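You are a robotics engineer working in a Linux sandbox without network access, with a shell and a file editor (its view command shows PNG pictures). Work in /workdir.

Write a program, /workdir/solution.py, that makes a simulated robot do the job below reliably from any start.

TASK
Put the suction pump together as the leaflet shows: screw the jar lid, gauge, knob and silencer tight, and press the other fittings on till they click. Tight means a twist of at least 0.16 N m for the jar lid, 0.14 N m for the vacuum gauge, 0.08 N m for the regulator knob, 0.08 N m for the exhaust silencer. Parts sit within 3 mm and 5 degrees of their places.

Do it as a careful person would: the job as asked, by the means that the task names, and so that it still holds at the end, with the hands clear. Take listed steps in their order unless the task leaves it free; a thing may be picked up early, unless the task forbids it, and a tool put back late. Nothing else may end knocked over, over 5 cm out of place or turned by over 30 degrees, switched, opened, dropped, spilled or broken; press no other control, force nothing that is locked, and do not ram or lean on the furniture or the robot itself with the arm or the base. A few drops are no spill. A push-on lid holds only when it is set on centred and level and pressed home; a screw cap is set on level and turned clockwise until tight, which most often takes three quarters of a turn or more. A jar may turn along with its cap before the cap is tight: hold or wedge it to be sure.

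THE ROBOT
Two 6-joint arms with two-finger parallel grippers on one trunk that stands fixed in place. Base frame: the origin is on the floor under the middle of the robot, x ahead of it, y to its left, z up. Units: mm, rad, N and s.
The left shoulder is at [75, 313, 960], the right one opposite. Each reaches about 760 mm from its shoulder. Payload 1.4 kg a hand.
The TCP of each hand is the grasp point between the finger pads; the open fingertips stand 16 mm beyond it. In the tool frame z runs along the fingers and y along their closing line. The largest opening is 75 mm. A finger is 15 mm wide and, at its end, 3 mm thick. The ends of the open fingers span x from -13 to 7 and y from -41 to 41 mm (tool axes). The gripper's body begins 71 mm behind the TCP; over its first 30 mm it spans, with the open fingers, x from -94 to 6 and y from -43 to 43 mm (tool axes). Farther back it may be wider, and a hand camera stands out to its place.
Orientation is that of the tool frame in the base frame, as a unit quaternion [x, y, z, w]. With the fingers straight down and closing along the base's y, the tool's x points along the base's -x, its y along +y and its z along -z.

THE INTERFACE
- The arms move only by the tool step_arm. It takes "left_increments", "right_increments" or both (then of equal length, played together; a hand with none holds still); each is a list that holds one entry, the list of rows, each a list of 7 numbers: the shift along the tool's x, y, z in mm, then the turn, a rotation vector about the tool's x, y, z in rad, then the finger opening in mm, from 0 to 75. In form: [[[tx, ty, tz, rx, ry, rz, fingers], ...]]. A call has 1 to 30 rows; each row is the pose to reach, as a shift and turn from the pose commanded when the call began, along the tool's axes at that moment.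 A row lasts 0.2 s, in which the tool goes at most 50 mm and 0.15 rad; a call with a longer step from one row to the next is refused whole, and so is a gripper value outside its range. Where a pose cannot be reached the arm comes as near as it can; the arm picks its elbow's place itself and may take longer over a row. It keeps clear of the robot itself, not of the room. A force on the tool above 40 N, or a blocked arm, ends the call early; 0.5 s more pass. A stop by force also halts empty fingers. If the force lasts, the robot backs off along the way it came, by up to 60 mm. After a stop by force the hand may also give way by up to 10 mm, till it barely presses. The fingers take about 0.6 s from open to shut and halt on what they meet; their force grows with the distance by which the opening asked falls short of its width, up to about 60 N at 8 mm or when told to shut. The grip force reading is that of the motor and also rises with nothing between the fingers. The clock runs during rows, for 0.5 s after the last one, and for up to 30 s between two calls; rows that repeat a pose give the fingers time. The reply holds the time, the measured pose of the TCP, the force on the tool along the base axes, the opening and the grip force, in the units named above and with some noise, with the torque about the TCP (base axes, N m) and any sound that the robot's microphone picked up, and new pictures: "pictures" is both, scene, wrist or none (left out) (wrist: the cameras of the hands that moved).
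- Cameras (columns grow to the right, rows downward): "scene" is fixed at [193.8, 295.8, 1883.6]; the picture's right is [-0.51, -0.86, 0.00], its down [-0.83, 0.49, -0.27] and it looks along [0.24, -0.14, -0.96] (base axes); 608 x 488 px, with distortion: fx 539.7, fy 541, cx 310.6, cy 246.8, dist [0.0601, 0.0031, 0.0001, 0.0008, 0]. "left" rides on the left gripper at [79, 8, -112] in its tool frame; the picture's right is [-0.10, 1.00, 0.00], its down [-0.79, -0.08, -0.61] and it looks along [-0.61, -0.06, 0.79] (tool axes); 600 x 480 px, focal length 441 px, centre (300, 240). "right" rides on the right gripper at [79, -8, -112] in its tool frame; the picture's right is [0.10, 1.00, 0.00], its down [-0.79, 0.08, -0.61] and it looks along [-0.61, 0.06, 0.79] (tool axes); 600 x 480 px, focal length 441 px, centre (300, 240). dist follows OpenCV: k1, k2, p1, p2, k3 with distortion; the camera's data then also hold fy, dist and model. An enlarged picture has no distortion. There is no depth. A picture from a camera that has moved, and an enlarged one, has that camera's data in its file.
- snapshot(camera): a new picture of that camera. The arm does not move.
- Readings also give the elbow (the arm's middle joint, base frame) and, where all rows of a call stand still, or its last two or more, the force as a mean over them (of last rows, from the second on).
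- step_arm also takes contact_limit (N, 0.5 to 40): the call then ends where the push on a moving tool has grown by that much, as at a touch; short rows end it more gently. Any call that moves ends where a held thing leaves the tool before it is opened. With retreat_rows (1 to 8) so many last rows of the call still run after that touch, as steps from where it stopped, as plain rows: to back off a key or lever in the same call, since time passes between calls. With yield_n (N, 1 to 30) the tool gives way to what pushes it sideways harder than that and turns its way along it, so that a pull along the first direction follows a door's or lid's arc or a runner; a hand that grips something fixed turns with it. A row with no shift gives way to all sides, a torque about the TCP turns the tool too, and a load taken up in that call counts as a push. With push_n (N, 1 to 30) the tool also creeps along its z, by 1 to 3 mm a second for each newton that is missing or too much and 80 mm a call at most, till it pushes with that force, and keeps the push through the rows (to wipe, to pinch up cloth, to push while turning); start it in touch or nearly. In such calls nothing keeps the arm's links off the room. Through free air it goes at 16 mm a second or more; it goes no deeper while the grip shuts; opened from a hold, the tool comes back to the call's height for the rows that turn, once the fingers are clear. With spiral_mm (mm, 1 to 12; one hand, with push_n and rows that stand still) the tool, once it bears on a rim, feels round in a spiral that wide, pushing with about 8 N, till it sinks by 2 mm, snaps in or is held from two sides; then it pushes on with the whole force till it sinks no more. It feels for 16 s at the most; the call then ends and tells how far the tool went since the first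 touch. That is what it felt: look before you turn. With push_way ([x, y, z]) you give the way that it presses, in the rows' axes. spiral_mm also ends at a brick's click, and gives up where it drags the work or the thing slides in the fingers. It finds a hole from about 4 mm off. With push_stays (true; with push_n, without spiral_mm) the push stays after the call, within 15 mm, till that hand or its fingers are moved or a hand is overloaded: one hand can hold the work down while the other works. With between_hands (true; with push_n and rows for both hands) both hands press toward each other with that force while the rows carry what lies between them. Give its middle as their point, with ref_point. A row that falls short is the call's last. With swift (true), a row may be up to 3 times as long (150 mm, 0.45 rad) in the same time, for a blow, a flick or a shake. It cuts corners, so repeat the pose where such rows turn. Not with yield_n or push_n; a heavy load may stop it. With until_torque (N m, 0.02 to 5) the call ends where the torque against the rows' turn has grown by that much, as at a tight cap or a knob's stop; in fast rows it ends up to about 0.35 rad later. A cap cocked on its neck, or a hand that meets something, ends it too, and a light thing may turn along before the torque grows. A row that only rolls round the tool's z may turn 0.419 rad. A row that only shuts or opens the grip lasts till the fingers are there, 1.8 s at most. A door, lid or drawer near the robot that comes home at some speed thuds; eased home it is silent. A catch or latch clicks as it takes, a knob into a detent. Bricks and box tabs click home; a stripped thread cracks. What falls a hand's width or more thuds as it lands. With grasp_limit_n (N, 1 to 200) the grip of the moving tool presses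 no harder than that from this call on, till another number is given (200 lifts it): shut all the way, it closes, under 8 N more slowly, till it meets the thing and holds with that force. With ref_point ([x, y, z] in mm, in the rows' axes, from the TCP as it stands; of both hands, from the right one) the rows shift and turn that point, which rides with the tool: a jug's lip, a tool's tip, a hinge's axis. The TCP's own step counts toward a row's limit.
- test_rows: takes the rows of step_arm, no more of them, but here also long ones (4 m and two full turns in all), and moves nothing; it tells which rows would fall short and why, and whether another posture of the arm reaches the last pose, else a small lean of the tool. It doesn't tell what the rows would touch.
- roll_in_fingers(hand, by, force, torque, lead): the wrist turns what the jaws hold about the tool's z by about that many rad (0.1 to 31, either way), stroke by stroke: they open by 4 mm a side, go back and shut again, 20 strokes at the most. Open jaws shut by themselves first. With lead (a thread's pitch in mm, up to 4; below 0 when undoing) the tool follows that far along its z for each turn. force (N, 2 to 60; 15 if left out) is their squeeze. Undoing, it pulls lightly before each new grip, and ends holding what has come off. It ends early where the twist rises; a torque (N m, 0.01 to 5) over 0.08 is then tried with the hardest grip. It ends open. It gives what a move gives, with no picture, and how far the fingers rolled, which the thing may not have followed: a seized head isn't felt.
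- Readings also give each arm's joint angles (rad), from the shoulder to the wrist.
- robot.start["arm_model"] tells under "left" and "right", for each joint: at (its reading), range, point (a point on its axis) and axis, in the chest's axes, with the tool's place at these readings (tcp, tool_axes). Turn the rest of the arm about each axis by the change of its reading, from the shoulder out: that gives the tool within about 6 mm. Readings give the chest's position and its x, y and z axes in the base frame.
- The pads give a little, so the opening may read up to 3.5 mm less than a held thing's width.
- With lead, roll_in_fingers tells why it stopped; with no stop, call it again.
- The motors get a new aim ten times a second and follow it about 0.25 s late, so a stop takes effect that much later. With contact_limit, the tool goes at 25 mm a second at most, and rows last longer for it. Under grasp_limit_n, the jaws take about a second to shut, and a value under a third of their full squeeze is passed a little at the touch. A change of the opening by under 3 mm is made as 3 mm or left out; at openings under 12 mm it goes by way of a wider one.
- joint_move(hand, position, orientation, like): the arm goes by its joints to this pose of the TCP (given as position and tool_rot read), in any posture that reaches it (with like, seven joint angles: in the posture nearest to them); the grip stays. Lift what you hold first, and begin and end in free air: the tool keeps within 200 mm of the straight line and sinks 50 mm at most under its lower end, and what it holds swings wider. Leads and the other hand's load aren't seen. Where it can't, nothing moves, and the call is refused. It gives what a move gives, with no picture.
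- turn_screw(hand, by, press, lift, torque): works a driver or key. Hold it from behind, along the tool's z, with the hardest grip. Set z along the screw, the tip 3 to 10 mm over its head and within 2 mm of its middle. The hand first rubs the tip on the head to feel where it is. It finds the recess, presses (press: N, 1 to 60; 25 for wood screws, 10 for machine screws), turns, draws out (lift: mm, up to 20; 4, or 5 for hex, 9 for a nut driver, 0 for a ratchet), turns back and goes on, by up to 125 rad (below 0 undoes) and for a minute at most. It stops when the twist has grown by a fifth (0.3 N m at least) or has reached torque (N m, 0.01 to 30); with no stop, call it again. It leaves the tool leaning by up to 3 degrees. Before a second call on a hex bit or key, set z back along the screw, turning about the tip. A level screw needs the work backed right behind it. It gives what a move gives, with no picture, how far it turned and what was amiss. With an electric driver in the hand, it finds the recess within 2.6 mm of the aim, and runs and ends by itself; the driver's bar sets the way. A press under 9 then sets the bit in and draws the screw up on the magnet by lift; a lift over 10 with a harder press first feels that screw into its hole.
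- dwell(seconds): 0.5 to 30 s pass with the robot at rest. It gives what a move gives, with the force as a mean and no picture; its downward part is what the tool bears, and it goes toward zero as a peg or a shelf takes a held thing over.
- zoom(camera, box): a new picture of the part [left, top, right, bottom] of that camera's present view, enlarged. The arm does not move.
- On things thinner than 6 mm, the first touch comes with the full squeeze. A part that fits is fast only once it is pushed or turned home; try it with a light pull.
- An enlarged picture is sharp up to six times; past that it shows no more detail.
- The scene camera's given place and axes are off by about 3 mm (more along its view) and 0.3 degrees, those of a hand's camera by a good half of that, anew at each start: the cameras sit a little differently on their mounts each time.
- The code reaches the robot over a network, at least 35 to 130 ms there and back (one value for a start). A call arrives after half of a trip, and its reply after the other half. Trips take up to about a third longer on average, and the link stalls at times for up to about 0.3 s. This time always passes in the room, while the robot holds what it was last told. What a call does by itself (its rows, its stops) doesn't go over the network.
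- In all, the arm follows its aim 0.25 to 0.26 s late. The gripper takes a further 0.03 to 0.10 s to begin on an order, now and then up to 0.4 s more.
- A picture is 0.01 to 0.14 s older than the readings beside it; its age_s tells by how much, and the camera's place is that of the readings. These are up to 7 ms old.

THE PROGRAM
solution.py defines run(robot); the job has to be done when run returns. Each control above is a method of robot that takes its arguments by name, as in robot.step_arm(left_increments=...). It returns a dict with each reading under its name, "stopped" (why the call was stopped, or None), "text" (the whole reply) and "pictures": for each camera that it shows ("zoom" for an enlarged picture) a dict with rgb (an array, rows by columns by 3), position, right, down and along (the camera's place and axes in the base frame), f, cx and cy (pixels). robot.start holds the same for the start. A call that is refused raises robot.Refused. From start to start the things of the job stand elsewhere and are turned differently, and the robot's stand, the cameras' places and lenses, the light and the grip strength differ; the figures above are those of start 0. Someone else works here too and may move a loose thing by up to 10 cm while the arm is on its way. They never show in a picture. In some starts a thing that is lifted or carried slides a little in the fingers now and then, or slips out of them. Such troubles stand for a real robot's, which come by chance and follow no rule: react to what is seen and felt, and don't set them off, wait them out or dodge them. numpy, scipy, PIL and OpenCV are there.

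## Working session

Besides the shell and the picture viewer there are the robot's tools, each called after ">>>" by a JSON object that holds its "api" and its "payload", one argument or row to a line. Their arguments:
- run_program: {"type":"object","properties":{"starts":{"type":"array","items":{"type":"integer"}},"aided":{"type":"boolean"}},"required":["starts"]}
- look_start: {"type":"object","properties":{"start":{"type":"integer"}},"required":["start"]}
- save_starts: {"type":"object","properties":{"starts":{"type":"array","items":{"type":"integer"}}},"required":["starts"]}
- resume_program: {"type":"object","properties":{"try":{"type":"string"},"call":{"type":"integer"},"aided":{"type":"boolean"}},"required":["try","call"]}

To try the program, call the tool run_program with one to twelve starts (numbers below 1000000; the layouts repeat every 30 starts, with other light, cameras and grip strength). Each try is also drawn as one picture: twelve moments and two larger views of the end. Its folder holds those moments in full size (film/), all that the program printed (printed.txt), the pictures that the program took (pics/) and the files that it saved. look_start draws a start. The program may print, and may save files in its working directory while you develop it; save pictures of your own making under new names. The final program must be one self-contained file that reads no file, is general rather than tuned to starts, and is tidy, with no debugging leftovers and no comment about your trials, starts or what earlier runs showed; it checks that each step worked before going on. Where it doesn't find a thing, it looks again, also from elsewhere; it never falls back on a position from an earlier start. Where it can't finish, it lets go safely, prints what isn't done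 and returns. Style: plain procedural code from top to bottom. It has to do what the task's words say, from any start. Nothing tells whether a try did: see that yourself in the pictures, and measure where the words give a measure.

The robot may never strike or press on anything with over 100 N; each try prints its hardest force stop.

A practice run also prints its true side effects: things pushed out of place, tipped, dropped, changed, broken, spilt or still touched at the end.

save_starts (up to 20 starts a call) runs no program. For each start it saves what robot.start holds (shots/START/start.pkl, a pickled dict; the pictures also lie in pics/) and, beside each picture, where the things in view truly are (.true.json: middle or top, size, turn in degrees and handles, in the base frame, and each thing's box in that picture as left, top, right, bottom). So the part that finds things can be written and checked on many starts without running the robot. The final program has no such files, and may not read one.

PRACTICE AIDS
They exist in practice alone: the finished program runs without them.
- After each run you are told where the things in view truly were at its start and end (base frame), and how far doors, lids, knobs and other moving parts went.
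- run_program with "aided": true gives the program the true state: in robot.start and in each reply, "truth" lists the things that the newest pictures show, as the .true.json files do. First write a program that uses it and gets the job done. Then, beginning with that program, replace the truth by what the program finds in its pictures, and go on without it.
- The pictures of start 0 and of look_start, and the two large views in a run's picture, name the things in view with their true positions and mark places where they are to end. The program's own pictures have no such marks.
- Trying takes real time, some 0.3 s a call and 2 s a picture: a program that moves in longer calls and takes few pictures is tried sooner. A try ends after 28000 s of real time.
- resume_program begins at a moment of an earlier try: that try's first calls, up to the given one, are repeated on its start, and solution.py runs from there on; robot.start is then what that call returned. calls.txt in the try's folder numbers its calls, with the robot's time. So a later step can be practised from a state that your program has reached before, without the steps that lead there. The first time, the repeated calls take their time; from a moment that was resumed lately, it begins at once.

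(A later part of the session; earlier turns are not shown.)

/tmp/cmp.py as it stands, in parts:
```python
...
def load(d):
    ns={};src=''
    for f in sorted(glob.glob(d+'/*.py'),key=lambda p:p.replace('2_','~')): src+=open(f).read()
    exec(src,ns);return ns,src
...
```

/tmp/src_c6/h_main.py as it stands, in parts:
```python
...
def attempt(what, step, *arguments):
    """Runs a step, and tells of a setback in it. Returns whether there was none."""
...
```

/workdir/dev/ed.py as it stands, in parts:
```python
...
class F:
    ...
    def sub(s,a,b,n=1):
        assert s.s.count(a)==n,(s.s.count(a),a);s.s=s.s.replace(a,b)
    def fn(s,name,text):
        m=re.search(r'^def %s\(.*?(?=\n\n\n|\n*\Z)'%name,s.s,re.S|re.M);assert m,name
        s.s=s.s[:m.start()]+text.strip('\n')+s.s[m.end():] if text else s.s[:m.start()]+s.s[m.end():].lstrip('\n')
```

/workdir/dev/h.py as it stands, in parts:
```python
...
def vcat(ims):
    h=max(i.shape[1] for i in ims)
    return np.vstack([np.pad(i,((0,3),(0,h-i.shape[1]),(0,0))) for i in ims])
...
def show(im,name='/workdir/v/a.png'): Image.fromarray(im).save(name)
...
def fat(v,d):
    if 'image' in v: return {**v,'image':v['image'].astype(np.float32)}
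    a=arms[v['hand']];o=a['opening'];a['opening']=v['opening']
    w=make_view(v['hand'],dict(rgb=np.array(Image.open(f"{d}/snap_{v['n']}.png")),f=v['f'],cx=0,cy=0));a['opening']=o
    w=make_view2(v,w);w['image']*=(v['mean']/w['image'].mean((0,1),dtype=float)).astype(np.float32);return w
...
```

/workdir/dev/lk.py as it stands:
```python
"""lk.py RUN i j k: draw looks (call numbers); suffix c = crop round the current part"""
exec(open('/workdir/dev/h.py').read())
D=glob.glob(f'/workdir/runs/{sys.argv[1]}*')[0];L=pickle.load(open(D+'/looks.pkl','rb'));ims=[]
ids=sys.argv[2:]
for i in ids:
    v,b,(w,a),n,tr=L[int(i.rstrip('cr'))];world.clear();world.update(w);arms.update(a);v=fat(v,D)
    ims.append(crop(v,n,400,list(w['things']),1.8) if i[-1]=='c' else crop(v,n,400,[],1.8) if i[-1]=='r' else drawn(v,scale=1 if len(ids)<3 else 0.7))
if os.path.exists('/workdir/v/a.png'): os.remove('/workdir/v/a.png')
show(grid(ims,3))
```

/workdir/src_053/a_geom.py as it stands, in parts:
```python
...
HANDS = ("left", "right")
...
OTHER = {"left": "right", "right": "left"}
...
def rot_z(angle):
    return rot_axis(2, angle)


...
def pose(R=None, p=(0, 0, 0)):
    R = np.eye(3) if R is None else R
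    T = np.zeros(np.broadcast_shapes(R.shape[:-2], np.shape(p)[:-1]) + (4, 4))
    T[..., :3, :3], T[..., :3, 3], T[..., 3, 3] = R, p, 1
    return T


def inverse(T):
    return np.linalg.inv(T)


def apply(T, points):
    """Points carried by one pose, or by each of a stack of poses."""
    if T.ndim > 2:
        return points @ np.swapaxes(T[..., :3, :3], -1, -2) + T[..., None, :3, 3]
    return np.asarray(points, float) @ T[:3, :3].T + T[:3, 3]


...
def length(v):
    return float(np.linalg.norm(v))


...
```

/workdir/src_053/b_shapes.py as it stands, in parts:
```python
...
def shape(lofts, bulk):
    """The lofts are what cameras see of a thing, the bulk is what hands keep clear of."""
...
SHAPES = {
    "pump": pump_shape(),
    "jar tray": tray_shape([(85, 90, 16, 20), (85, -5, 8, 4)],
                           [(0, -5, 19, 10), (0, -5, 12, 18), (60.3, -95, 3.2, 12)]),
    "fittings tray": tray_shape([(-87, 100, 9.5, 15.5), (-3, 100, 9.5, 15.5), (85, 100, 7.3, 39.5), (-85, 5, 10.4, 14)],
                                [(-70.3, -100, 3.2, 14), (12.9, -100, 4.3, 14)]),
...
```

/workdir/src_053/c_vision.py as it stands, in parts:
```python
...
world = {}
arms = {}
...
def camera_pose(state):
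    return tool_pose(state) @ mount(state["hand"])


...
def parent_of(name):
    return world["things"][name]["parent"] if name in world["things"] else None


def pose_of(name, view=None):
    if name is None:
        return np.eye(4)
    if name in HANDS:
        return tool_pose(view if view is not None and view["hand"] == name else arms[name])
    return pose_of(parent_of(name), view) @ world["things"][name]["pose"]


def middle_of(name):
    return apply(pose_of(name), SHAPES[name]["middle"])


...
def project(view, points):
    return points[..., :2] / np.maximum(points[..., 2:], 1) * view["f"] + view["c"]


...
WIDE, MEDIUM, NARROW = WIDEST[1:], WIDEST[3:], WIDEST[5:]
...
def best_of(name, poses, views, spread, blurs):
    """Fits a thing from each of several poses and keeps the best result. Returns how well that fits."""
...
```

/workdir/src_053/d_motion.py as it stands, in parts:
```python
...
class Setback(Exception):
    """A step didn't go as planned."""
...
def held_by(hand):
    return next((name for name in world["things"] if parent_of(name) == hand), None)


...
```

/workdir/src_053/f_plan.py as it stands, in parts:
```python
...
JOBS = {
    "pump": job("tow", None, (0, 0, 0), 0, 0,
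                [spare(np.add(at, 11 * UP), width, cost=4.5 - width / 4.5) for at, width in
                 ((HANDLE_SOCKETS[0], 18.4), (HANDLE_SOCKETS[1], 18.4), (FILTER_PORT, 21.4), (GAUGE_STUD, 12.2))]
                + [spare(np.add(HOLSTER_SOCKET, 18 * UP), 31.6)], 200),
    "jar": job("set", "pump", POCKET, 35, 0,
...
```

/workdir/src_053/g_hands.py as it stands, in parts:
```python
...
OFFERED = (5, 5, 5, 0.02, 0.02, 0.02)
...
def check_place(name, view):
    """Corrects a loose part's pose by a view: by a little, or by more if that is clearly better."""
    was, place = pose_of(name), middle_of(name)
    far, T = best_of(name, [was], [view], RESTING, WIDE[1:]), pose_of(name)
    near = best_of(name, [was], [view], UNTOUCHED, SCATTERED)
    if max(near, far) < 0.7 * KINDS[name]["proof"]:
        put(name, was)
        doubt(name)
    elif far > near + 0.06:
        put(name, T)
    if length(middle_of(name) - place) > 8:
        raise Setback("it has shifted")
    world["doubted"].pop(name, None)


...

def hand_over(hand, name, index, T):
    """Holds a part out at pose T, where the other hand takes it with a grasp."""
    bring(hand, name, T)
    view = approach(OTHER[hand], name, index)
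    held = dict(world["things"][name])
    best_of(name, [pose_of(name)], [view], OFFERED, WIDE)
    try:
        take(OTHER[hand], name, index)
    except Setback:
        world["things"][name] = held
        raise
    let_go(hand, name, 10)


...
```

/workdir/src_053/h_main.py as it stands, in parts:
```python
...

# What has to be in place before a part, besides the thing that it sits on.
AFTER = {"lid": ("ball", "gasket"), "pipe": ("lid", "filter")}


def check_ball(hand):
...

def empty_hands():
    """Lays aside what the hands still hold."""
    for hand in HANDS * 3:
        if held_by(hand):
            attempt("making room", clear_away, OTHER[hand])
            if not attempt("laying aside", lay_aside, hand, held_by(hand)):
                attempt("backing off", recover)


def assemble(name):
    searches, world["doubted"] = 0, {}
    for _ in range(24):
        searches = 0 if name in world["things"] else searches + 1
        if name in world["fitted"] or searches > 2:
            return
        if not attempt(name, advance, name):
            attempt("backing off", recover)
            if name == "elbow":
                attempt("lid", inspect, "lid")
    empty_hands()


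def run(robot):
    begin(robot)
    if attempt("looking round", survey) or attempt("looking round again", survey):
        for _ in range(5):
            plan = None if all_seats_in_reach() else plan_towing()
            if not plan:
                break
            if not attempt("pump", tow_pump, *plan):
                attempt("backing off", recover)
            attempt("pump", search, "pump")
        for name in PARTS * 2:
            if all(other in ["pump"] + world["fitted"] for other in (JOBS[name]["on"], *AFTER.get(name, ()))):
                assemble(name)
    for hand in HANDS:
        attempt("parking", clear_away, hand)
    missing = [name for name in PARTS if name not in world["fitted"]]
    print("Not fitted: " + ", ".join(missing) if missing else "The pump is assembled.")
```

View /workdir/v/a.png

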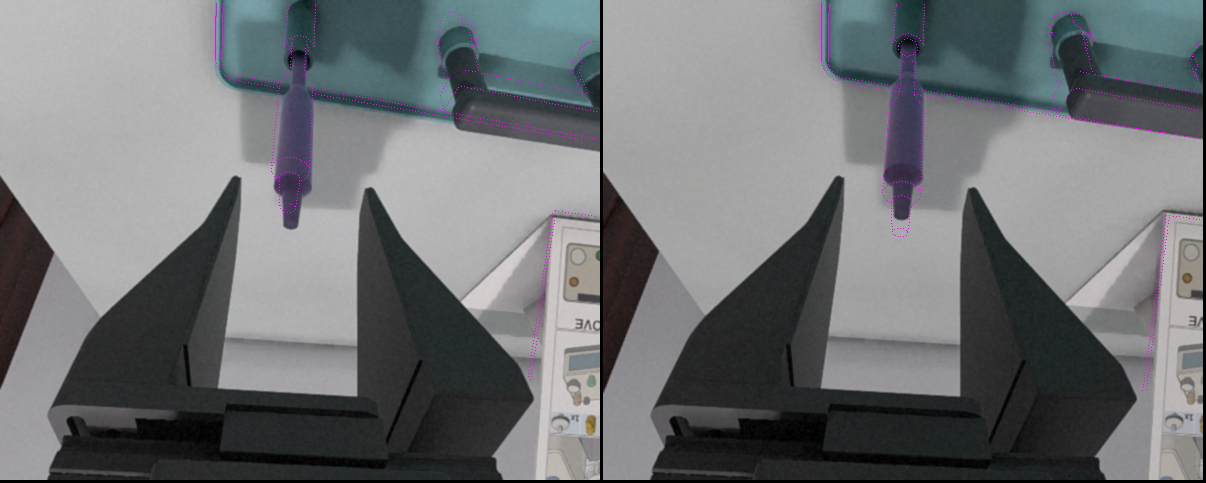

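```bash
cd /workdir && export OMP_NUM_THREADS=1 OPENBLAS_NUM_THREADS=1; awk '/== silencer/{f=1} f' runs/053_start169/o.txt | cut -c1-160 | head -42; awk '/== handle/{f=1} f' runs/053_start169/o.txt | cut -c1-160 | head -42
```

```text
 403 #208 == silencer None
 403 #208 grasp left 3 90 21 hand over
 403 #208 grasp left 3 90 21 hand over
 419 #211 look l pump 0.00/0 d[-2 -1  0] tilt 90/90 e3
silencer: it has shifted
 421 #212 == silencer None
 421 #212 grasp left 3 90 21 hand over
 421 #212 grasp left 3 90 21 hand over
 425 #214 look l pump 0.00/0 d[-11 -11   0] tilt 90/90 e5
silencer: something is in the hand's way
 430 #216 == silencer None
 430 #216 grasp left 3 90 21 hand over
 430 #216 grasp left 3 90 21 hand over
 432 #218 look l pump 0.00/0 d[-22   7   0] tilt 90/90 e4
silencer: it has shifted
 435 #219 == silencer None
 435 #219 grasp right 3 -70 4 hand over
 435 #219 grasp right 3 -70 4 hand over
 450 #223 look r pump 0.51/35 d[  1 -18   0] tilt 90/90 e4
silencer: it has shifted
 450 #223 == silencer None
 450 #223 grasp right 3 -70 4 hand over
 450 #223 grasp right 3 -70 4 hand over
 453 #225 look r pump 0.61/45 d[-2 -3  0] tilt 90/90 e8
silencer: something is in the hand's way
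 458 #227 == silencer None
 458 #227 grasp right 3 -70 4 hand over
 458 #227 grasp right 3 -70 4 hand over
 461 #229 look r pump 0.59/52 d[4 2 0] tilt 90/90 e11
 467 #234 trim [-1.1  2.7 -7.9] -> [ 2.7 -0.3 -2.9] 1.2deg 4
 469 #235 took 19.6 0.44/108 d[ 0 -1  0] tilt 90/90
 471 #236 lifted 45 45
 471 #236 == silencer right
 476 #238 look r pump 0.75/233 held 0.29/135 d[ 1  0 -1] tilt 55/54 e1
 484 #240 look l pump 0.00/0 d[ 1 -2 -1] tilt 55/54 e1
 486 #241 trim [ 0.2 -1.   0.9] -> [ 0.2 -1.   0.9] 0.3deg 0
 488 #242 took 24.1 0.59/130 d[-1 -3  3] tilt 55/54
 491 #244 == silencer left
 499 #247 look l pump 0.68/170 held 0.66/143 d[1 0 1] tilt 0/1 e2
 501 #249 look l pump 0.69/163 held 0.64/142 d[1 0 0] tilt 0/1 e1
 504 #251 trim [ 1.9 -0.6 -0. ] -> [ 0.2  0.1 -1.4] 1.0deg 2
 506 #252 lead_in True [-0.2  0.1  3. ] F [-2.  1.  2.]
1167 #549 == handle None
1167 #549 grasp right 2 55 23 hand over
1178 #552 look r pump 0.57/157 d[-1 -1 -1] tilt 2/0 e6
1181 #553 trim [-0.2 -0.1 -1.3] -> [-0.2 -0.1 -1.3] 0.4deg 0
1183 #554 took 17.5 0.44/181 d[ 1  5 -1] tilt 2/0
1185 #555 lifted 43 45
1185 #555 == handle right
1189 #557 look r pump 0.74/67 held 0.25/211 d[-4  3 -7] tilt 57/58 e3
1194 #559 look l pump 0.64/131 d[-1  4 -7] tilt 57/57 e3
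1201 #564 trim [ 0.9  0.2 -6.6] -> [ 1.   0.7 -4.1] 0.5deg 4
handle: the fingers closed to 0 mm, which isn't its width
1205 #566 == handle right
1211 #569 look r pump 0.70/91 held 0.29/184 d[ 7 23 -5] tilt 52/51 e1
1217 #571 look l pump 0.44/30 d[ 3 19 -5] tilt 52/51 e5
1223 #576 trim [ 2.1 -1.1 -5. ] -> [ 2.1  0.4 -2.8] 0.5deg 4
handle: the fingers closed to 0 mm, which isn't its width
1228 #578 == handle right
1235 #581 look r pump 0.00/0 held 0.16/214 d[-1 13 -5] tilt 66/64 e0
1239 #583 look l pump 0.64/76 d[ 0 13 -5] tilt 66/64 e3
1243 #585 trim [ 1.4 -0.1  0.8] -> [-0.3 -0.2 -1.1] 0.6deg 1
1244 #586 took 18.5 0.20/237 d[4 7 1] tilt 64/64
1248 #588 == handle left
1262 #592 look l pump 0.55/84 held 0.52/236 d[0 4 3] tilt 1/7 e8
1265 #594 look l pump 0.56/91 held 0.63/193 d[-1 -1 -1] tilt 8/7 e5
1270 #598 trim [2.2 6.8 0. ] -> [-0.2 -1.6  0.8] 0.6deg 4
1272 #599 lead_in True [-2.2 -0.7  7.4] F [-1. -1.  1.]
1275 #601 bear 7 [-2.5  1.9  2.4] 0.5deg F [ 1. -2.  2.]
1276 #602 bear 14 [-3.5  3.1 -1.7] 1.1deg F [ 1. -1. 10.]
1278 #603 bear 20 [-4.4  3.3 -4.2] 1.4deg F [ 0. -0. 16.]
1279 #604 TEXT heard: snap
1279 #604 bear 25 [-6.1  4.  -7.6] 1.9deg F [ 2. -1. 22.]
1280 #605 bear 0 [-1.6  1.6 -1.6] 0.6deg F [-0. -1.  2.]
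1284 #607 == handle pump
1284 #608 look l pump 0.53/174 d[ 0  0 -1] tilt 0/0 e5
   seat handle 0.73  d[ 0  0 -1] tilt 0/0
The pump is assembled.
1288 #609 end; real 1743 in calls 1455
```

```bash
cd /workdir && export OMP_NUM_THREADS=1 OPENBLAS_NUM_THREADS=1; python dev/lk.py 053_start169 552 557 559 569 571 583
```

```text
(no output)
```

View /workdir/v/a.png

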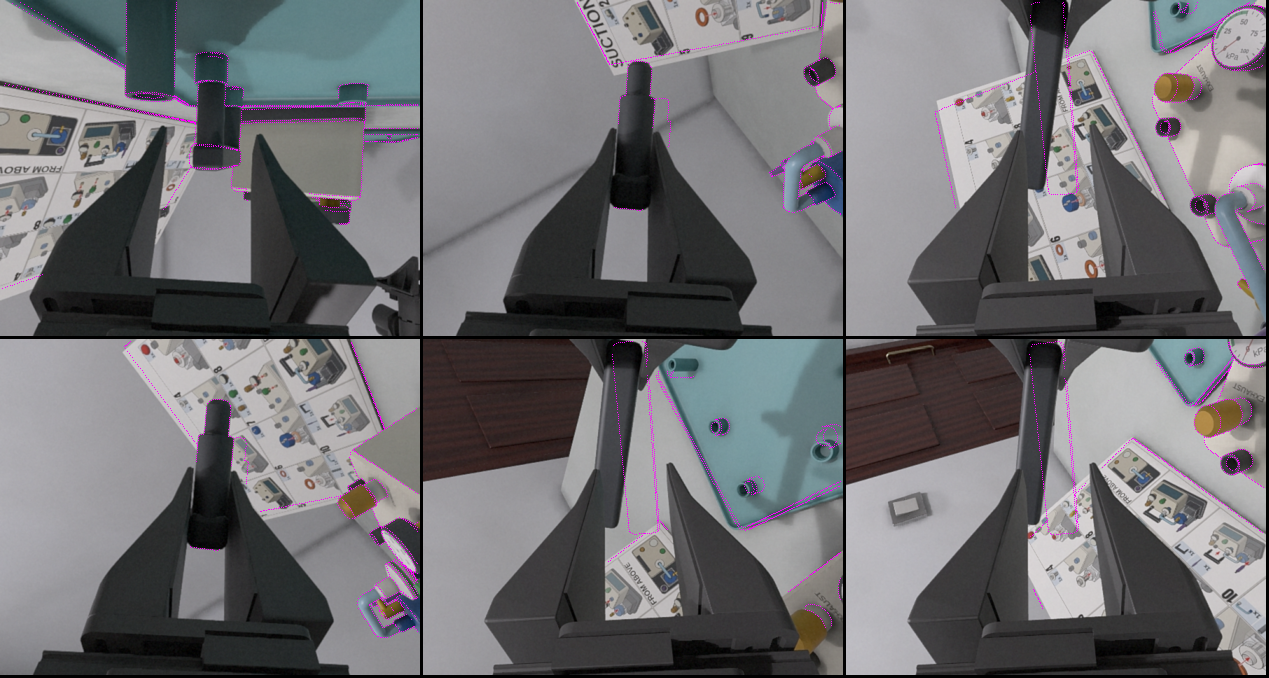

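```bash
cd /workdir && sed -n 330,400p src/c_vision.py; cat dev/h.py | head -70
```

```text
        blocks = []
        for view in views:
            to_camera = inverse(camera_pose(view))
            lines = {name: outline(view, SHAPES[name], to_camera @ pose_of(name, view), solids_in(view, [name]),
                                   3 if name in PARTS else 5 + blur / 2) for name in spreads}
            if calibrate:
                line = outline(view, view["fingers"], inverse(mount(view["hand"])), [], 8, masked=False)
                tips = (apply(mount(view["hand"]), line["points"])[:, 2] > -30) & (line["outer"] != BLACK)
                lines[view["hand"]] = {key: value[tips] for key, value in line.items()}
            for name, line in lines.items():
                if len(line["uv"]) > 3:
                    effects = sensitivities(view, name, line, calibrate)
                    effects = {key: effect for key, effect in effects.items() if key in slots}
                    reach = int(2.2 * (min(blur, 4) if name in HANDS else blur) + 2)
                    offsets, weights = edge_candidates(view, line, reach)
                    blocks.append({"name": name, "slot": np.concatenate([slots[key] for key in effects]),
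                                   "effect": np.hstack(list(effects.values())), "offsets": offsets, "weights": weights})
        present = np.concatenate([values[key] for key in priors]) - origin
        if blocks and blur == SCATTERED[0]:
            step = best_step(blocks, stiffness, present)
        else:
            step = improved(blocks, stiffness, present, 0 * present, [blur] * 5)
        for key, slot in slots.items():
            values[key] += step[slot]
        for name, T in begun.items():
            moved = nudged(T, values[name])
            if name in PARTS and not KINDS[name]["period"]:
                moved[:3, :3] = T[:3, :3] if name == "ball" else swing(T[:3, 2], moved[:3, 2]) @ T[:3, :3]
            world["things"][name]["pose"] = moved @ pose(None, -SHAPES[name]["middle"])
    pulls = [(block["name"], edge_pulls(block, step, blur).max(1)) for block in blocks]
    support = {name: np.concatenate([[]] + [borne for each, borne in pulls if each == name]) for name in spreads}
    return {name: (borne.sum() / (len(borne) + 3), len(borne)) for name, borne in support.items()}


# ---------------------------------------------------------------- searching for things


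def unclaimed(view, without):
    """The pixels that neither the fingers nor known things cover."""
    mask = view["clear"].astype(np.uint8)
    for solid, T in solids_in(view, without):
        for first, last in solid["groups"]:
            corners = apply(T, solid["quads"][first:last, 0])
            if corners[:, 2].min() > 20:
                cv2.fillConvexPoly(mask, cv2.convexHull(np.rint(project(view, corners)).astype(np.int32)), 0)
    return mask


def evidence(view, name):
    """For each colour of a thing, a picture that is positive where it shows, negative where not and 0 where hidden."""
    features = colour_features(cv2.GaussianBlur(view["image"], (0, 0), 1.2))
    open_to_view = unclaimed(view, TRAYS + (name,))
    ground = {colour: likeness(features, colour, 0.004) for colour in (BARE, TEAL)}
    layers = {}
    for colour in set(SHAPES[name]["colour"]):
        own = likeness(features, colour, 0.004)
        rival = sum(value for other, value in ground.items() if other != colour)
        layers[colour] = (own / (own + rival + 0.2) - 0.42) * open_to_view
    return layers


def work_area(points, border):
    """Whether points lie among the trays and the pump, or within a border beside or behind them."""
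    corners = np.concatenate([apply(pose_of(name), SHAPES[name]["corners"]) for name in LANDMARKS])[:, :2]
    ways = circle(1, 48)[:, :2]
    limits = (corners @ ways.T).max(0) + border * np.clip(1.2 + ways[:, 0], 0, 1)
    inside = (points[..., :2] @ ways.T < limits).all(-1)
    if "leaflet" in world["things"]:
        local = apply(inverse(pose_of("leaflet")), points)
        inside &= (np.abs(local[..., 0]) > 215) | (local[..., 1] < -100)
    return inside
"""dev harness: exec all src files into the caller's namespace"""
import glob,pickle,sys,time,os
for _f in sorted(glob.glob('/workdir/src/*.py')): exec(compile(open(_f).read(),_f,'exec'))
np.set_printoptions(precision=2,suppress=True,linewidth=200)
from PIL import Image
LONG={'pump':'pump unit','jar':'collection jar','cage':'float cage','ball':'float ball','gasket':'jar gasket','holster':'wand holster','wand':'suction wand','lid':'jar lid','elbow':'patient elbow','filter':'bacteria filter','pipe':'link pipe','gauge':'vacuum gauge','knob':'regulator knob','silencer':'exhaust silencer','handle':'carrying handle','jar tray':'jar tray','fittings tray':'fittings tray','leaflet':'suction pump leaflet'}
CN='BARE TEAL CREAM DARK BLUE BRASS WHITE GREY GLASS RED ORANGE YELLOW GREEN PURPLE SKY BRONZE STEEL BLACK CASE SLATE'.split()
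def hcat(ims):
    h=max(i.shape[0] for i in ims)
    return np.hstack([np.pad(i,((0,h-i.shape[0]),(0,3),(0,0))) for i in ims])
def vcat(ims):
    h=max(i.shape[1] for i in ims)
    return np.vstack([np.pad(i,((0,3),(0,h-i.shape[1]),(0,0))) for i in ims])
def grid(ims,cols): return vcat([hcat(ims[i:i+cols]) for i in range(0,len(ims),cols)])
def show(im,name='/workdir/v/a.png'): Image.fromarray(im).save(name)
def drawn(view,names=None,scale=1,box=None,fingers=False,spacing=3):
    im=np.clip(255*(np.maximum(view['image'],0)/170)**0.75,0,255).astype(np.uint8)
    o=np.zeros(2)
    if box is not None:
        cx,cy,r=box;o=np.rint([cx-r,cy-r]);r=int(r)
        im=cv2.warpAffine(im,np.array([[1,0,-o[0]],[0,1,-o[1]]],float),(2*r,2*r))
    im=cv2.resize(im,None,fx=scale,fy=scale,interpolation=cv2.INTER_CUBIC)
    C=inverse(camera_pose(view))
    ls=[outline(view,SHAPES[n],C@pose_of(n,view),solids_in(view,[n]),spacing) for n in (world['things'] if names is None else names) if n in world['things']]
    if fingers: ls.append(outline(view,view['fingers'],inverse(mount(view['hand'])),[],4,False))
    for l in ls:
        for u in ((l['uv']-o+0.5)*scale).astype(int):
            if 0<=u[0]<im.shape[1]-1 and 0<=u[1]<im.shape[0]-1:
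                im[u[1],u[0]]=(255,0,255)
                if scale>1.9: im[u[1]:u[1]+2,u[0]:u[0]+2]=(255,0,255)
    return im
def crop(view,name,size=300,names=None,pad=1.15):
    P=apply(inverse(camera_pose(view))@pose_of(name,view),SHAPES[name]['middle']);u=project(view,P);r=int(np.clip(pad*SHAPES[name]['radius']*view['f']/max(P[2],30),25,300))
    return drawn(view,[name] if names is None else names,size/2/r,(u[0],u[1],r))
def truth_pose(t,name):
    R=rot_z(np.radians(t['yaw']));p=np.array(t['centre'])-R@SHAPES[name]['middle'];p[2]=t['foot_top_z'][0]
    return pose(R,p)
def blank():
    world.clear();world['things']={};world['wall']=900
    for h in HANDS: arms[h]=dict(hand=h,calibration=np.zeros(len(CALIBRATION_SPREAD)),gain=np.ones(3,np.float32),error=np.zeros(6),lag=np.zeros(6),levers=np.zeros(6),q=np.array([-.7,-.15,1.9,1.4,1.57,0]),opening=75)
def load009(st):
    truth,out=pickle.load(open(f'/workdir/runs/009_start{st}/z.pkl','rb'))
    blank();views=[]
    for h,T,r in out:
        q=np.delete(r[h+'_joint angles'],2);a=arms[h]
        a['lag']=np.clip(a['lag']+(q-a['q'])/.003,-1,1);a['q']=q;a['levers']=weight_levers(h,q);a['opening']=r[h+'_opening']
        views.append(make_view(h,r['pictures'][h]))
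    for h in HANDS: balance_colours(h,[v for v in views if v['hand']==h])
    return truth,views
def load011(st):
    truth,out=pickle.load(open(f'/workdir/runs/011_start{st}/z.pkl','rb'))
    blank();views=[]
    for h,T,r,n,z in out:
        q=np.delete(r[h+'_joint angles'],2);a=arms[h]
        a['lag']=np.clip(a['lag']+(q-a['q'])/.003,-1,1);a['q']=q;a['levers']=weight_levers(h,q);a['opening']=r[h+'_opening']
        views.append(make_view(h,r['pictures'][h]));views[-1].update(target=n,zoom=z,opening=a['opening'],cam={k:v for k,v in r['pictures'][h].items() if k!='rgb'})
    for h in HANDS: balance_colours(h,[v for v in views if v['hand']==h])
    return truth,views
def report(views):
    for h in HANDS:
        c=arms[h]['calibration'];k=np.array([1,1,1,1e3,1e3,1e3])
        print('   ',(c[OFFSET]*1e3).round(),(c[PLAY]*1e3).round(1),(c[MOUNT]*k).round(1),(c[ROOT]*k).round()[:5],(c[SAG][1:5]*1e3).round(),'err',(np.std([v['error'] for v in views if v['hand']==h],0)*1e3).round(1))
def zoomed(v):
    z=v['zoom'];s=z['f']/v['f'];c=np.array([z['cx'],z['cy']])-.5;h,w=z['rgb'].shape[:2]
    M=np.array([[s,0,c[0]-s*v['c'][0]],[0,s,c[1]-s*v['c'][1]]])
    return {**v,'f':z['f'],'c':c,'error':v['error'].copy(),'image':cv2.GaussianBlur(z['rgb'].astype(np.float32),(0,0),0.7)*arms[v['hand']]['gain'],'clear':cv2.warpAffine(v['clear'].astype(np.uint8),M,(w,h))>0}

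def loadcal(st,tag='cal'):
    truth,views=load011(st) if st in (0,2,6,10) else load009(st)
    w,a,errs=pickle.load(open(f'/workdir/dev/{tag}{st}.pkl','rb'));world.update(w);arms.update(a)
```

```bash
cd /workdir && grep -n "def best_of" -A22 src/c_vision.py; grep -n "def slim\|def fat" -A6 dev/h.py; ls runs | grep -c start; ls runs/04[789]_*/looks.pkl | wc -l; ls runs/047_start70/snap_* | wc -l
```

```text
477:def best_of(name, poses, views, spread, blurs):
478-    """Fits a thing from each of several poses and keeps the best result. Returns how well that fits."""
479-    parent, results = parent_of(name), []
480-    for T in poses:
481-        put(name, inverse(pose_of(parent)) @ T, parent)
482-        share = fit(copies(views), {name: spread}, blurs, steady=True)[name][0]
483-        results.append((share, world["things"][name]["pose"]))
484-    share, T = max(results, key=lambda result: result[0])
485-    put(name, T, parent)
486-    return share
487-
488-
489-def locate(name, views):
490-    """Fits a loose part from about the right pose; it leans only if that fits better. Returns how well it fits."""
491-    views = copies(best_views(views, middle_of(name), 4))
492-    share, count = fit(views, {name: RESTING}, steady=True)[name]
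493-    resting = pose_of(name)
494-    leaning = fit(views, {name: LEANING}, NARROW, steady=True)[name][0] if len(views) > 1 and share > 0.15 else 0
495-    if leaning < share + (0 if name in ("pipe", "handle") else 0.12):
496-        put(name, resting)
497-    return max(share, leaning) * count / (count + 10)
498-
499-
124:def slim(v): return {**{k:x for k,x in v.items() if k not in('image','clear','fingers')},'mean':v['image'].mean((0,1),dtype=float)}
125:def fat(v,d):
126-    if 'image' in v: return {**v,'image':v['image'].astype(np.float32)}
127-    a=arms[v['hand']];o=a['opening'];a['opening']=v['opening']
128-    w=make_view(v['hand'],dict(rgb=np.array(Image.open(f"{d}/snap_{v['n']}.png")),f=v['f'],cx=0,cy=0));a['opening']=o
129-    w=make_view2(v,w);w['image']*=(v['mean']/w['image'].mean((0,1),dtype=float)).astype(np.float32);return w
130-def make_view2(v,w):
131-    w={**w,**v};hidden=np.zeros(w['image'].shape[:2],np.uint8)
147
30
154
```

```bash
cd /workdir && export OMP_NUM_THREADS=1 OPENBLAS_NUM_THREADS=1; cat > dev/ho.py <<'E'
exec(open('/workdir/dev/h.py').read())
for D in sorted(sum([glob.glob(f'/workdir/runs/{a}*') for a in sys.argv[1:]],[])):
    L=pickle.load(open(D+'/looks.pkl','rb'));o=[]
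    for i,(v,b,(w,a),n,tr) in L.items():
        if n not in w['things'] or w['things'][n]['parent']!=OTHER[v['hand']]: continue
        world.clear();world.update(w);arms.update(a);v=fat(v,D)
        was,pivot=pose_of(n),pose(None,arms[parent_of(n)]['hold']['frame'][:3,3])
        s=[best_of(n,[was@pivot@pose(rot_z(x))@inverse(pivot)],[v],OFFERED,WIDE) for x in (0,-.25,.25)]
        o.append('%s#%d %.2f/%.2f%s'%(n,i,s[0],max(s[1:]),' <<<' if max(s[1:])>s[0]+.08 else ''))
    print(D.split('/')[3],*o,flush=True)
E
(python dev/ho.py 047 048 > /tmp/a.txt & python dev/ho.py 049 050 053 > /tmp/b.txt; wait); cat /tmp/a.txt /tmp/b.txt
```

```text
047_start70 pipe#590 0.53/0.54
047_start71 silencer#224 0.60/0.61 pipe#485 0.71/0.67 wand#523 0.30/0.29 handle#562 0.63/0.63
047_start72 handle#605 0.69/0.24
047_start73 pipe#507 0.50/0.49
047_start74 silencer#215 0.55/0.54 wand#526 0.27/0.27 handle#573 0.63/0.62
047_start75 pipe#545 0.59/0.59 handle#611 0.66/0.67
047_start76 silencer#221 0.70/0.70 pipe#506 0.68/0.66 handle#567 0.70/0.52 handle#579 0.48/0.27 handle#592 0.65/0.64 handle#603 0.62/0.22
047_start77 pipe#510 0.56/0.54 handle#606 0.60/0.59
047_start78
047_start79 silencer#246 0.71/0.72 pipe#512 0.60/0.60 handle#579 0.54/0.38 handle#668 0.59/0.41 handle#677 0.57/0.25
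048_start90 silencer#245 0.53/0.53 handle#572 0.60/0.38 handle#581 0.59/0.47 handle#591 0.64/0.34
048_start91 silencer#235 0.51/0.53 pipe#542 0.54/0.48
048_start92 silencer#242 0.59/0.58 pipe#505 0.72/0.55 wand#542 0.38/0.39 handle#581 0.62/0.61 handle#601 0.30/0.28 handle#613 0.37/0.63 <<< handle#700 0.49/0.30 handle#709 0.69/0.23
048_start93 pipe#605 0.49/0.48 wand#645 0.56/0.56 handle#679 0.62/0.61
048_start94 silencer#243 0.61/0.61 pipe#590 0.81/0.58 handle#652 0.63/0.20
048_start95 silencer#223 0.44/0.42 pipe#653 0.52/0.09 handle#762 0.28/0.40 <<< handle#774 0.60/0.47 handle#784 0.48/0.24 handle#793 0.63/0.45 handle#806 0.51/0.54
048_start96 pipe#515 0.62/0.61
048_start97 pipe#523 0.53/0.40
048_start98 silencer#215 0.74/0.75
048_start99 silencer#379 0.65/0.66
049_start100 pipe#534 0.49/0.20
049_start101 silencer#226 0.63/0.63 pipe#481 0.64/0.53 wand#517 0.34/0.36 handle#553 0.57/0.65
049_start102 handle#615 0.68/0.19
049_start103 pipe#505 0.65/0.66
049_start104 silencer#228 0.57/0.58 wand#540 0.32/0.33 handle#591 0.63/0.60
049_start105 pipe#478 0.60/0.58 pipe#487 0.56/0.56 handle#551 0.76/0.77
049_start106 silencer#246 0.70/0.69 pipe#540 0.76/0.75 handle#646 0.50/0.30 handle#657 0.56/0.25
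049_start107 pipe#512 0.47/0.47 handle#607 0.63/0.51
049_start108
049_start109 pipe#507 0.68/0.67 handle#564 0.61/0.63
050_start103 pipe#596 0.63/0.62
050_start122 silencer#221 0.69/0.71 pipe#486 0.80/0.24 wand#521 0.39/0.39 handle#555 0.56/0.50 handle#564 0.47/0.35
050_start123 elbow#589 0.77/0.78 pipe#770 0.37/0.60 <<< handle#833 0.56/0.24
050_start124 silencer#234 0.63/0.63 pipe#587 0.67/0.12 handle#651 0.59/0.19
050_start125 silencer#224 0.61/0.62 handle#698 0.65/0.65 handle#707 0.41/0.41 handle#720 0.40/0.43 handle#728 0.18/0.53 <<< handle#737 0.71/0.70 handle#748 0.50/0.36
050_start127 pipe#506 0.43/0.23
050_start133 pipe#575 0.50/0.49
050_start139 pipe#563 0.49/0.47 pipe#574 0.57/0.52 handle#711 0.55/0.55
053_start153 silencer#272 0.58/0.59 pipe#561 0.49/0.49 handle#634 0.68/0.69
053_start155 silencer#225 0.49/0.51 pipe#664 0.70/0.14 handle#731 0.45/0.43 handle#743 0.72/0.63 handle#753 0.48/0.23
053_start160 pipe#591 0.60/0.61
053_start163 pipe#517 0.37/0.37
053_start166 jar#99 0.39/0.27 silencer#247 0.73/0.73 pipe#538 0.73/0.69 handle#620 0.70/0.56 handle#631 0.57/0.30
053_start169 silencer#240 0.59/0.61 pipe#498 0.76/0.73 handle#559 0.13/0.46 <<< handle#571 0.11/0.40 <<< handle#583 0.20/0.47 <<<
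```

```bash
cd /workdir && cat dev/ed.py && grep -n "doubted" src/*.py && python - <<'E'
exec(open('dev/ed.py').read())
with F('g') as f:
    f.sub('''def hand_over(hand, name, index, T):''','''def check_offer(name, view):
    """Corrects the pose of a part that is held out by the other hand's view: as having swivelled, if that is clear."""
    was, pivot = pose_of(name), pose(None, arms[parent_of(name)]["hold"]["frame"][:3, 3])
    swivelled = was @ pivot @ pose(rot_z(np.array([-0.25, 0.25]))) @ inverse(pivot)
    share, noted = best_of(name, swivelled, [view], OFFERED, WIDE), world["things"][name]
    if share > best_of(name, [was], [view], OFFERED, WIDE) + 0.07:
        world["things"][name] = noted


def hand_over(hand, name, index, T):''')
    f.sub('''    best_of(name, [pose_of(name)], [view], OFFERED, WIDE)
    try:''','''    check_offer(name, view)
    try:''')
    f.sub('''    if length(middle_of(name) - place) > 8:
        raise Setback("it has shifted")''','''    if length(middle_of(name) - place) > 8 + 2 * min(world["shifts"], 5):
        world["shifts"] += 1
        raise Setback("it has shifted")''')
with F('h') as f:
    f.sub('''    searches, world["doubted"] = 0, {}''','''    searches, world["shifts"], world["doubted"] = 0, 0, {}''')
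E
awk 'length>120' src/*.py; grep -n "def begin" -A22 src/*.py; grep -n "def attempt" -A16 src/*.py
```

```text
"""tiny edit helper: with F('d') as f: f.sub(a,b); f.fn('name',text)"""
import glob,re
class F:
    def __init__(s,k): s.p=glob.glob(f'/workdir/src/{k}_*.py')[0] if '/' not in k else k;s.s=open(s.p).read()
    def __enter__(s): return s
    def __exit__(s,t,*a):
        if t is None: open(s.p,'w').write(s.s)
    def sub(s,a,b,n=1):
        assert s.s.count(a)==n,(s.s.count(a),a);s.s=s.s.replace(a,b)
    def fn(s,name,text):
        m=re.search(r'^def %s\(.*?(?=\n\n\n|\n*\Z)'%name,s.s,re.S|re.M);assert m,name
        s.s=s.s[:m.start()]+text.strip('\n')+s.s[m.end():] if text else s.s[:m.start()]+s.s[m.end():].lstrip('\n')
src/d_motion.py:339:    world.update(robot=robot, random=np.random.default_rng(0), things={}, fitted=[], lost={}, doubted={}, change=None,
src/g_hands.py:32:    if length(world["doubted"].get(name, 0) - place) > 8:
src/g_hands.py:33:        world["doubted"][name] = world["lost"][name] = place
src/g_hands.py:262:    world["doubted"].pop(name, None)
src/h_main.py:112:    searches, world["doubted"] = 0, {}
src/d_motion.py:338:def begin(robot):
src/d_motion.py-339-    world.update(robot=robot, random=np.random.default_rng(0), things={}, fitted=[], lost={}, doubted={}, change=None,
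src/d_motion.py-340-                 heard="", wall=630)
src/d_motion.py-341-    world["unseen top"] = TABLE_Z + 160
src/d_motion.py-342-    for hand in HANDS:
src/d_motion.py-343-        arms[hand] = {"hand": hand, "calibration": np.zeros(len(CALIBRATION_SPREAD)), "gain": np.ones(3, np.float32),
src/d_motion.py-344-                      "error": np.zeros(6), "lag": np.zeros(6), "friction": BACK_AND_ON * FRICTION, "grip": 75}
src/d_motion.py-345-    take_in(robot.start)
src/d_motion.py-346-    for hand in HANDS:
src/d_motion.py-347-        rest_here(hand)
src/d_motion.py:12:def attempt(what, step, *arguments):
src/d_motion.py-13-    """Runs a step, and tells of a setback in it. Returns whether there was none."""
src/d_motion.py-14-    try:
src/d_motion.py-15-        step(*arguments)
src/d_motion.py-16-    except (Setback, ValueError, world["robot"].Refused) as setback:
src/d_motion.py-17-        print(f"{what}: {setback}")
src/d_motion.py-18-        return False
src/d_motion.py-19-    return True
src/d_motion.py-20-
src/d_motion.py-21-
src/d_motion.py-22-def true_joints(hand):
src/d_motion.py-23-    return arms[hand]["q"] + joint_error(arms[hand])
src/d_motion.py-24-
src/d_motion.py-25-
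src/d_motion.py-26-def joints_at(hand, T):
src/d_motion.py-27-    """The true joint angles for a tool pose or a stack of them."""
src/d_motion.py-28-    return joints_for(hand, inverse(root_error(hand)) @ T)
```

```bash
cd /workdir && python - <<'E'
exec(open('dev/ed.py').read())
with F('g') as f:
    f.sub('''        raise Setback("it has shifted")
    world["doubted"].pop(name, None)''','''        raise Setback("it has shifted")
    world["shifts"] = 0
    world["doubted"].pop(name, None)''')
with F('h') as f:
    f.sub('''    searches, world["shifts"], world["doubted"] = 0, 0, {}''','''    searches, world["doubted"] = 0, {}''')
with F('d') as f:
    f.sub('heard="", wall=630)','heard="", shifts=0, wall=630)')
E
ls v | head -50; ls start0/pics; grep -n "PARTS = " -B3 -A3 src/b_shapes.py; sed -n 1,12p src/a_geom.py
```

```text
a.png
b.png
000_left.json
000_left.png
000_right.json
000_right.png
000_scene.json
000_scene.png
177-}
178-TRAYS = ("jar tray", "fittings tray")
179-LANDMARKS = ("pump",) + TRAYS
180:PARTS = ("jar", "cage", "ball", "gasket", "lid", "silencer", "knob", "gauge", "elbow", "filter", "holster", "pipe",
181-         "wand", "handle")
182-
183-
"""Assembles the suction pump with two arms, guided by models fitted to the pictures.

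Poses are 4 x 4 matrices in the base frame; lengths are in mm and angles in rad.
"""
from itertools import combinations, product

import cv2
import numpy as np
from scipy.ndimage import gaussian_filter
from scipy.optimize import minimize
from scipy.spatial.transform import Rotation
```

```bash
cd /workdir && ls runs | head -30; for d in runs/00[1-8]*; do echo $d $(ls $d | head -8) $(ls $d/pics 2>/dev/null | grep -c zoom); done
```

```text
001_start0
003_start12
004_start0
004_start10
004_start19
004_start4
005_start0
005_start10
005_start19
006_start4
007_start4
008_start4
009_start1
009_start11
009_start13
009_start15
009_start18
009_start2
009_start3
009_start4
009_start5
009_start7
009_start8
009_start9
010_start0
010_start2
011_start0
011_start10
011_start2
011_start6
runs/001_start0 calls.txt film.png printed.txt solution.py 0
runs/003_start12 calls.txt film.png log.pkl printed.txt solution.py 0
runs/004_start0 calls.txt film.png printed.txt solution.py 0
runs/004_start10 calls.txt film.png printed.txt solution.py 0
runs/004_start19 calls.txt film.png printed.txt solution.py 0
runs/004_start4 calls.txt film.png printed.txt solution.py 0
runs/005_start0 calls.txt film.png printed.txt solution.py z.pkl 0
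runs/005_start10 calls.txt film.png printed.txt solution.py z.pkl 0
runs/005_start19 calls.txt film.png printed.txt solution.py z.pkl 0
runs/006_start4 calls.txt film.png printed.txt solution.py 0
runs/007_start4 calls.txt film.png printed.txt solution.py z.pkl 0
runs/008_start4 calls.txt film.png log.pkl printed.txt solution.py 0
```

```bash
cd /workdir && python - <<'E'
import pickle,numpy as np
from PIL import Image
for d in ('005_start0','007_start4'):
    z=pickle.load(open(f'runs/{d}/z.pkl','rb'))
    def walk(x,p=''):
        if isinstance(x,dict):
            if 'rgb' in x: yield p,x
            else:
                for k,v in x.items(): yield from walk(v,p+'/'+str(k))
        elif isinstance(x,(list,tuple)):
            for k,v in enumerate(x):
                if isinstance(v,(dict,list,tuple)): yield from walk(v,p+'/'+str(k))
    P=list(walk(z));print(d,[(p,x['rgb'].shape[:2],round(x['f'])) for p,x in P][:24])
E
```

```text
005_start0 [('/scene/pictures/scene', (488, 608), 540), ('/pump unit/1', (486, 608), 1846), ('/collection jar/1', (486, 608), 3724), ('/float cage/1', (486, 608), 3683), ('/float ball/1', (486, 608), 3665), ('/jar gasket/1', (486, 608), 3683), ('/wand holster/1', (486, 608), 3674), ('/suction wand/1', (486, 608), 3670), ('/jar lid/1', (486, 608), 3724), ('/patient elbow/1', (486, 608), 3678), ('/bacteria filter/1', (486, 608), 3660), ('/link pipe/1', (486, 608), 3712), ('/vacuum gauge/1', (486, 608), 3665), ('/regulator knob/1', (486, 608), 3665), ('/exhaust silencer/1', (486, 608), 3673), ('/carrying handle/1', (486, 608), 3660)]
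007_start4 [('/0/1', (486, 608), 955), ('/0/2', (486, 608), 1862), ('/0/3/pictures/right', (480, 600), 441), ('/1/1', (486, 608), 955), ('/1/2', (486, 608), 1862), ('/1/3/pictures/right', (480, 600), 441), ('/2/1', (486, 608), 955), ('/2/2', (486, 608), 1862), ('/2/3/pictures/right', (480, 600), 441), ('/3/1', (486, 608), 955), ('/3/2', (486, 608), 1862), ('/3/3/pictures/right', (480, 600), 441)]
```

```bash
cd /workdir && export OMP_NUM_THREADS=1 OPENBLAS_NUM_THREADS=1; grep -n '"leaflet"' src/b_shapes.py | head; cat > /tmp/lf.py <<'E'
exec(open('/workdir/dev/h.py').read())
best=[]
for D in sorted(glob.glob('/workdir/runs/04[789]*')+glob.glob('/workdir/runs/053*')):
    L=pickle.load(open(D+'/looks.pkl','rb'))
    for i,(v,b,(w,a),n,tr) in L.items():
        if 'leaflet' not in w['things']: continue
        world.clear();world.update(w);arms.update(a)
        Q=SHAPES['leaflet']['quads'];N=SHAPES['leaflet']['normals']
        ar=np.linalg.norm(np.cross(Q[:,1]-Q[:,0],Q[:,3]-Q[:,0]),axis=1)*(N[:,2]>0.1)*(N[:,1]<-.1);q=apply(pose_of('leaflet'),Q[ar.argmax()])
        c=apply(inverse(camera_pose(v)),q)
        if c[:,2].min()<50: continue
        uv=project(v,c)
        if (uv>-30).all() and (uv<(630,330)).all(): best.append((cv2.contourArea(uv.astype(np.float32)),D,i,uv))
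best.sort(key=lambda x:-x[0]);ims=[]
for a,D,i,uv in best[:2]:
    print(a,D,i);im=np.array(Image.open(f'{D}/snap_{i}.png'));ims.append(cv2.resize(im[:360],None,fx=1.7,fy=1.7,interpolation=cv2.INTER_CUBIC)[::-1,::-1])
show(vcat(ims))
E
python /tmp/lf.py
```

```text
141:    "leaflet": shape([slab(210, 2, 0, [(None, 0), (0, 0), (0, 318), (None, 318)], WHITE, (0, -94, 2), rot_x(-0.61))],
89428.50578104 /workdir/runs/048_start97 544
59510.56384553034 /workdir/runs/047_start76 590
```

View /workdir/v/a.png

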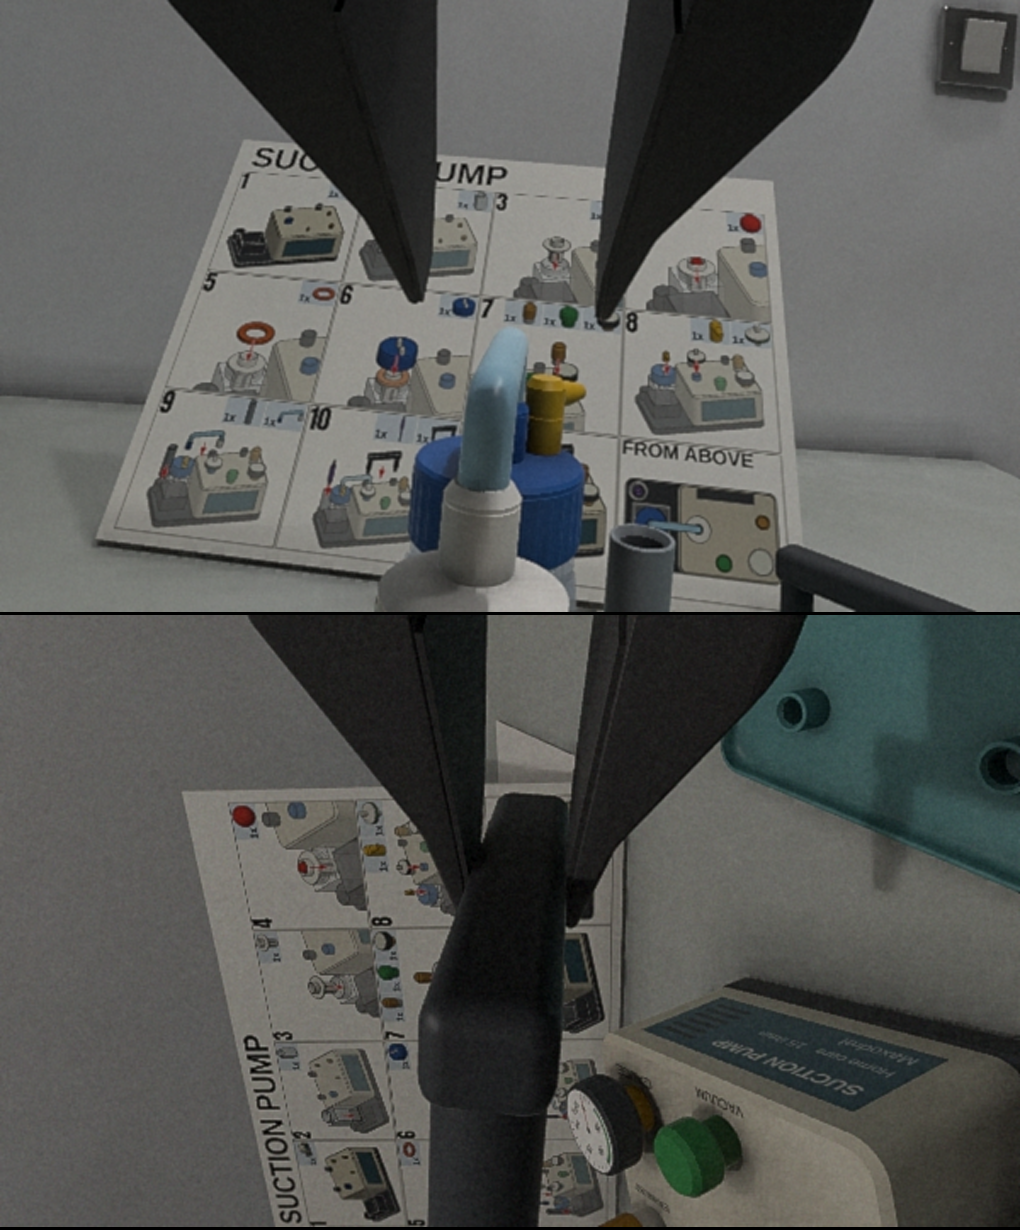

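```bash
cd /workdir && python - <<'E'
exec(open('dev/ed.py').read())
with F('src/b_shapes.py') as f:
    f.sub('''PARTS = ("jar", "cage", "ball", "gasket", "lid", "silencer", "knob", "gauge", "elbow", "filter", "holster", "pipe",
         "wand", "handle")''','''LEAFLET_STEPS = (("jar",), ("cage",), ("ball",), ("gasket",), ("lid",), ("silencer", "knob", "gauge"),
                 ("elbow", "filter"), ("holster", "pipe"), ("wand", "handle"))
PARTS = sum(LEAFLET_STEPS, ())''')
with F('h') as f:
    f.sub('''# What has to be in place before a part, besides the thing that it sits on.
AFTER = {"lid": ("ball", "gasket"), "pipe": ("lid", "filter")}

''','')
    f.fn('empty_hands','''def rest_hands():
    """Lays aside what the hands still hold, and takes them clear of the work."""
    for hand in HANDS * 3:
        if held_by(hand):
            attempt("making room", clear_away, OTHER[hand])
            if not attempt("laying aside", lay_aside, hand, held_by(hand)):
                attempt("backing off", recover)
    for hand in HANDS:
        attempt("parking", clear_away, hand)''')
    f.sub('''def assemble(name):
''','''def assemble(name):
    """Works at a part until it is fitted, can't be found or has had its share of attempts."""
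''')
    f.sub('    empty_hands()','    rest_hands()')
    f.sub('''        for name in PARTS * 2:
            if all(other in ["pump"] + world["fitted"] for other in (JOBS[name]["on"], *AFTER.get(name, ()))):
                assemble(name)
    for hand in HANDS:
        attempt("parking", clear_away, hand)
''','''        for names in LEAFLET_STEPS:
            for name in names * 3:
                assemble(name)
            if not set(names) <= set(world["fitted"]):
                break
    rest_hands()
''')
E
sed -i 's/empty_hands/rest_hands/' dev/wrap.py dev/dry.py; grep -n "AFTER\|empty_hands" -r src dev/*.py | head; sed -n 1,8p src/h_main.py; sed -n 95,145p src/h_main.py; grep -n "def choose_grasp" -A26 src/f_plan.py
```

```text
# ---------------------------------------------------------------- the job


def check_ball(hand):
    """Looks down the cage for the ball."""
    mouth, here = seat_poses("ball")[0][:3, 3], arms[hand]["q"]
    goal = viewpoint(hand, mouth, (180, 280), lambda q, sight: sight[:, 2] + 0.01 * np.linalg.norm(q - here, axis=1))
    else:
        finish(name, min(HANDS, key=lambda hand: length(pose_of(hand)[:3, 3] - middle_of(name))))


def rest_hands():
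    """Lays aside what the hands still hold, and takes them clear of the work."""
    for hand in HANDS * 3:
        if held_by(hand):
            attempt("making room", clear_away, OTHER[hand])
            if not attempt("laying aside", lay_aside, hand, held_by(hand)):
                attempt("backing off", recover)
    for hand in HANDS:
        attempt("parking", clear_away, hand)


def assemble(name):
    """Works at a part until it is fitted, can't be found or has had its share of attempts."""
    searches, world["doubted"] = 0, {}
    for _ in range(24):
        searches = 0 if name in world["things"] else searches + 1
        if name in world["fitted"] or searches > 2:
            return
        if not attempt(name, advance, name):
            attempt("backing off", recover)
            if name == "elbow":
                attempt("lid", inspect, "lid")
    rest_hands()


def run(robot):
    begin(robot)
    if attempt("looking round", survey) or attempt("looking round again", survey):
        for _ in range(5):
            plan = None if all_seats_in_reach() else plan_towing()
            if not plan:
                break
            if not attempt("pump", tow_pump, *plan):
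                attempt("backing off", recover)
            attempt("pump", search, "pump")
        for names in LEAFLET_STEPS:
            for name in names * 3:
                assemble(name)
            if not set(names) <= set(world["fitted"]):
                break
    rest_hands()
    missing = [name for name in PARTS if name not in world["fitted"]]
    print("Not fitted: " + ", ".join(missing) if missing else "The pump is assembled.")
378:def choose_grasp(name, leeway=0):
379-    """The hand and grasp with which to pick a part up: one that also fits it, or else one that can be changed."""
380-    good, seats = seat_choices(name, leeway / 3)
381-    picks = np.array([pick_costs(hand, name, pose_of(name), leeway) for hand in HANDS])
382-    direct = picks + [seats[hand] for hand in HANDS]
383-    easiest = min(seats[hand].min() for hand in HANDS)
384-    if direct.min() > picks.min() + easiest + 4:
385-        picks += world["random"].uniform(0, 1, picks.shape)
386-        choicest = np.where(picks == picks.min(-1, keepdims=True), picks, np.inf)
387-        for wanted, way in product((good, seats), CHANGES):
388-            for k, *index in cheapest(choicest, 40 if CHANGES[way] else 6):
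389-                index, width = tuple(index), JOBS[name]["holds"][index[0]]["width"]
390-                if plan_change(way, HANDS[k], name, grasps_of(name)[index], width, wanted):
391-                    return HANDS[k], index, way
392-    for k, *index in cheapest(direct, 1):
393-        return HANDS[k], tuple(index), None
394-    for k, *index in cheapest(picks + easiest, 1):
395-        return HANDS[k], tuple(index), "set down"
396-    if leeway < 5:
397-        return choose_grasp(name, leeway + 2.5)
398-    lose(name)
399-    raise Setback("no grasp suits it")
```

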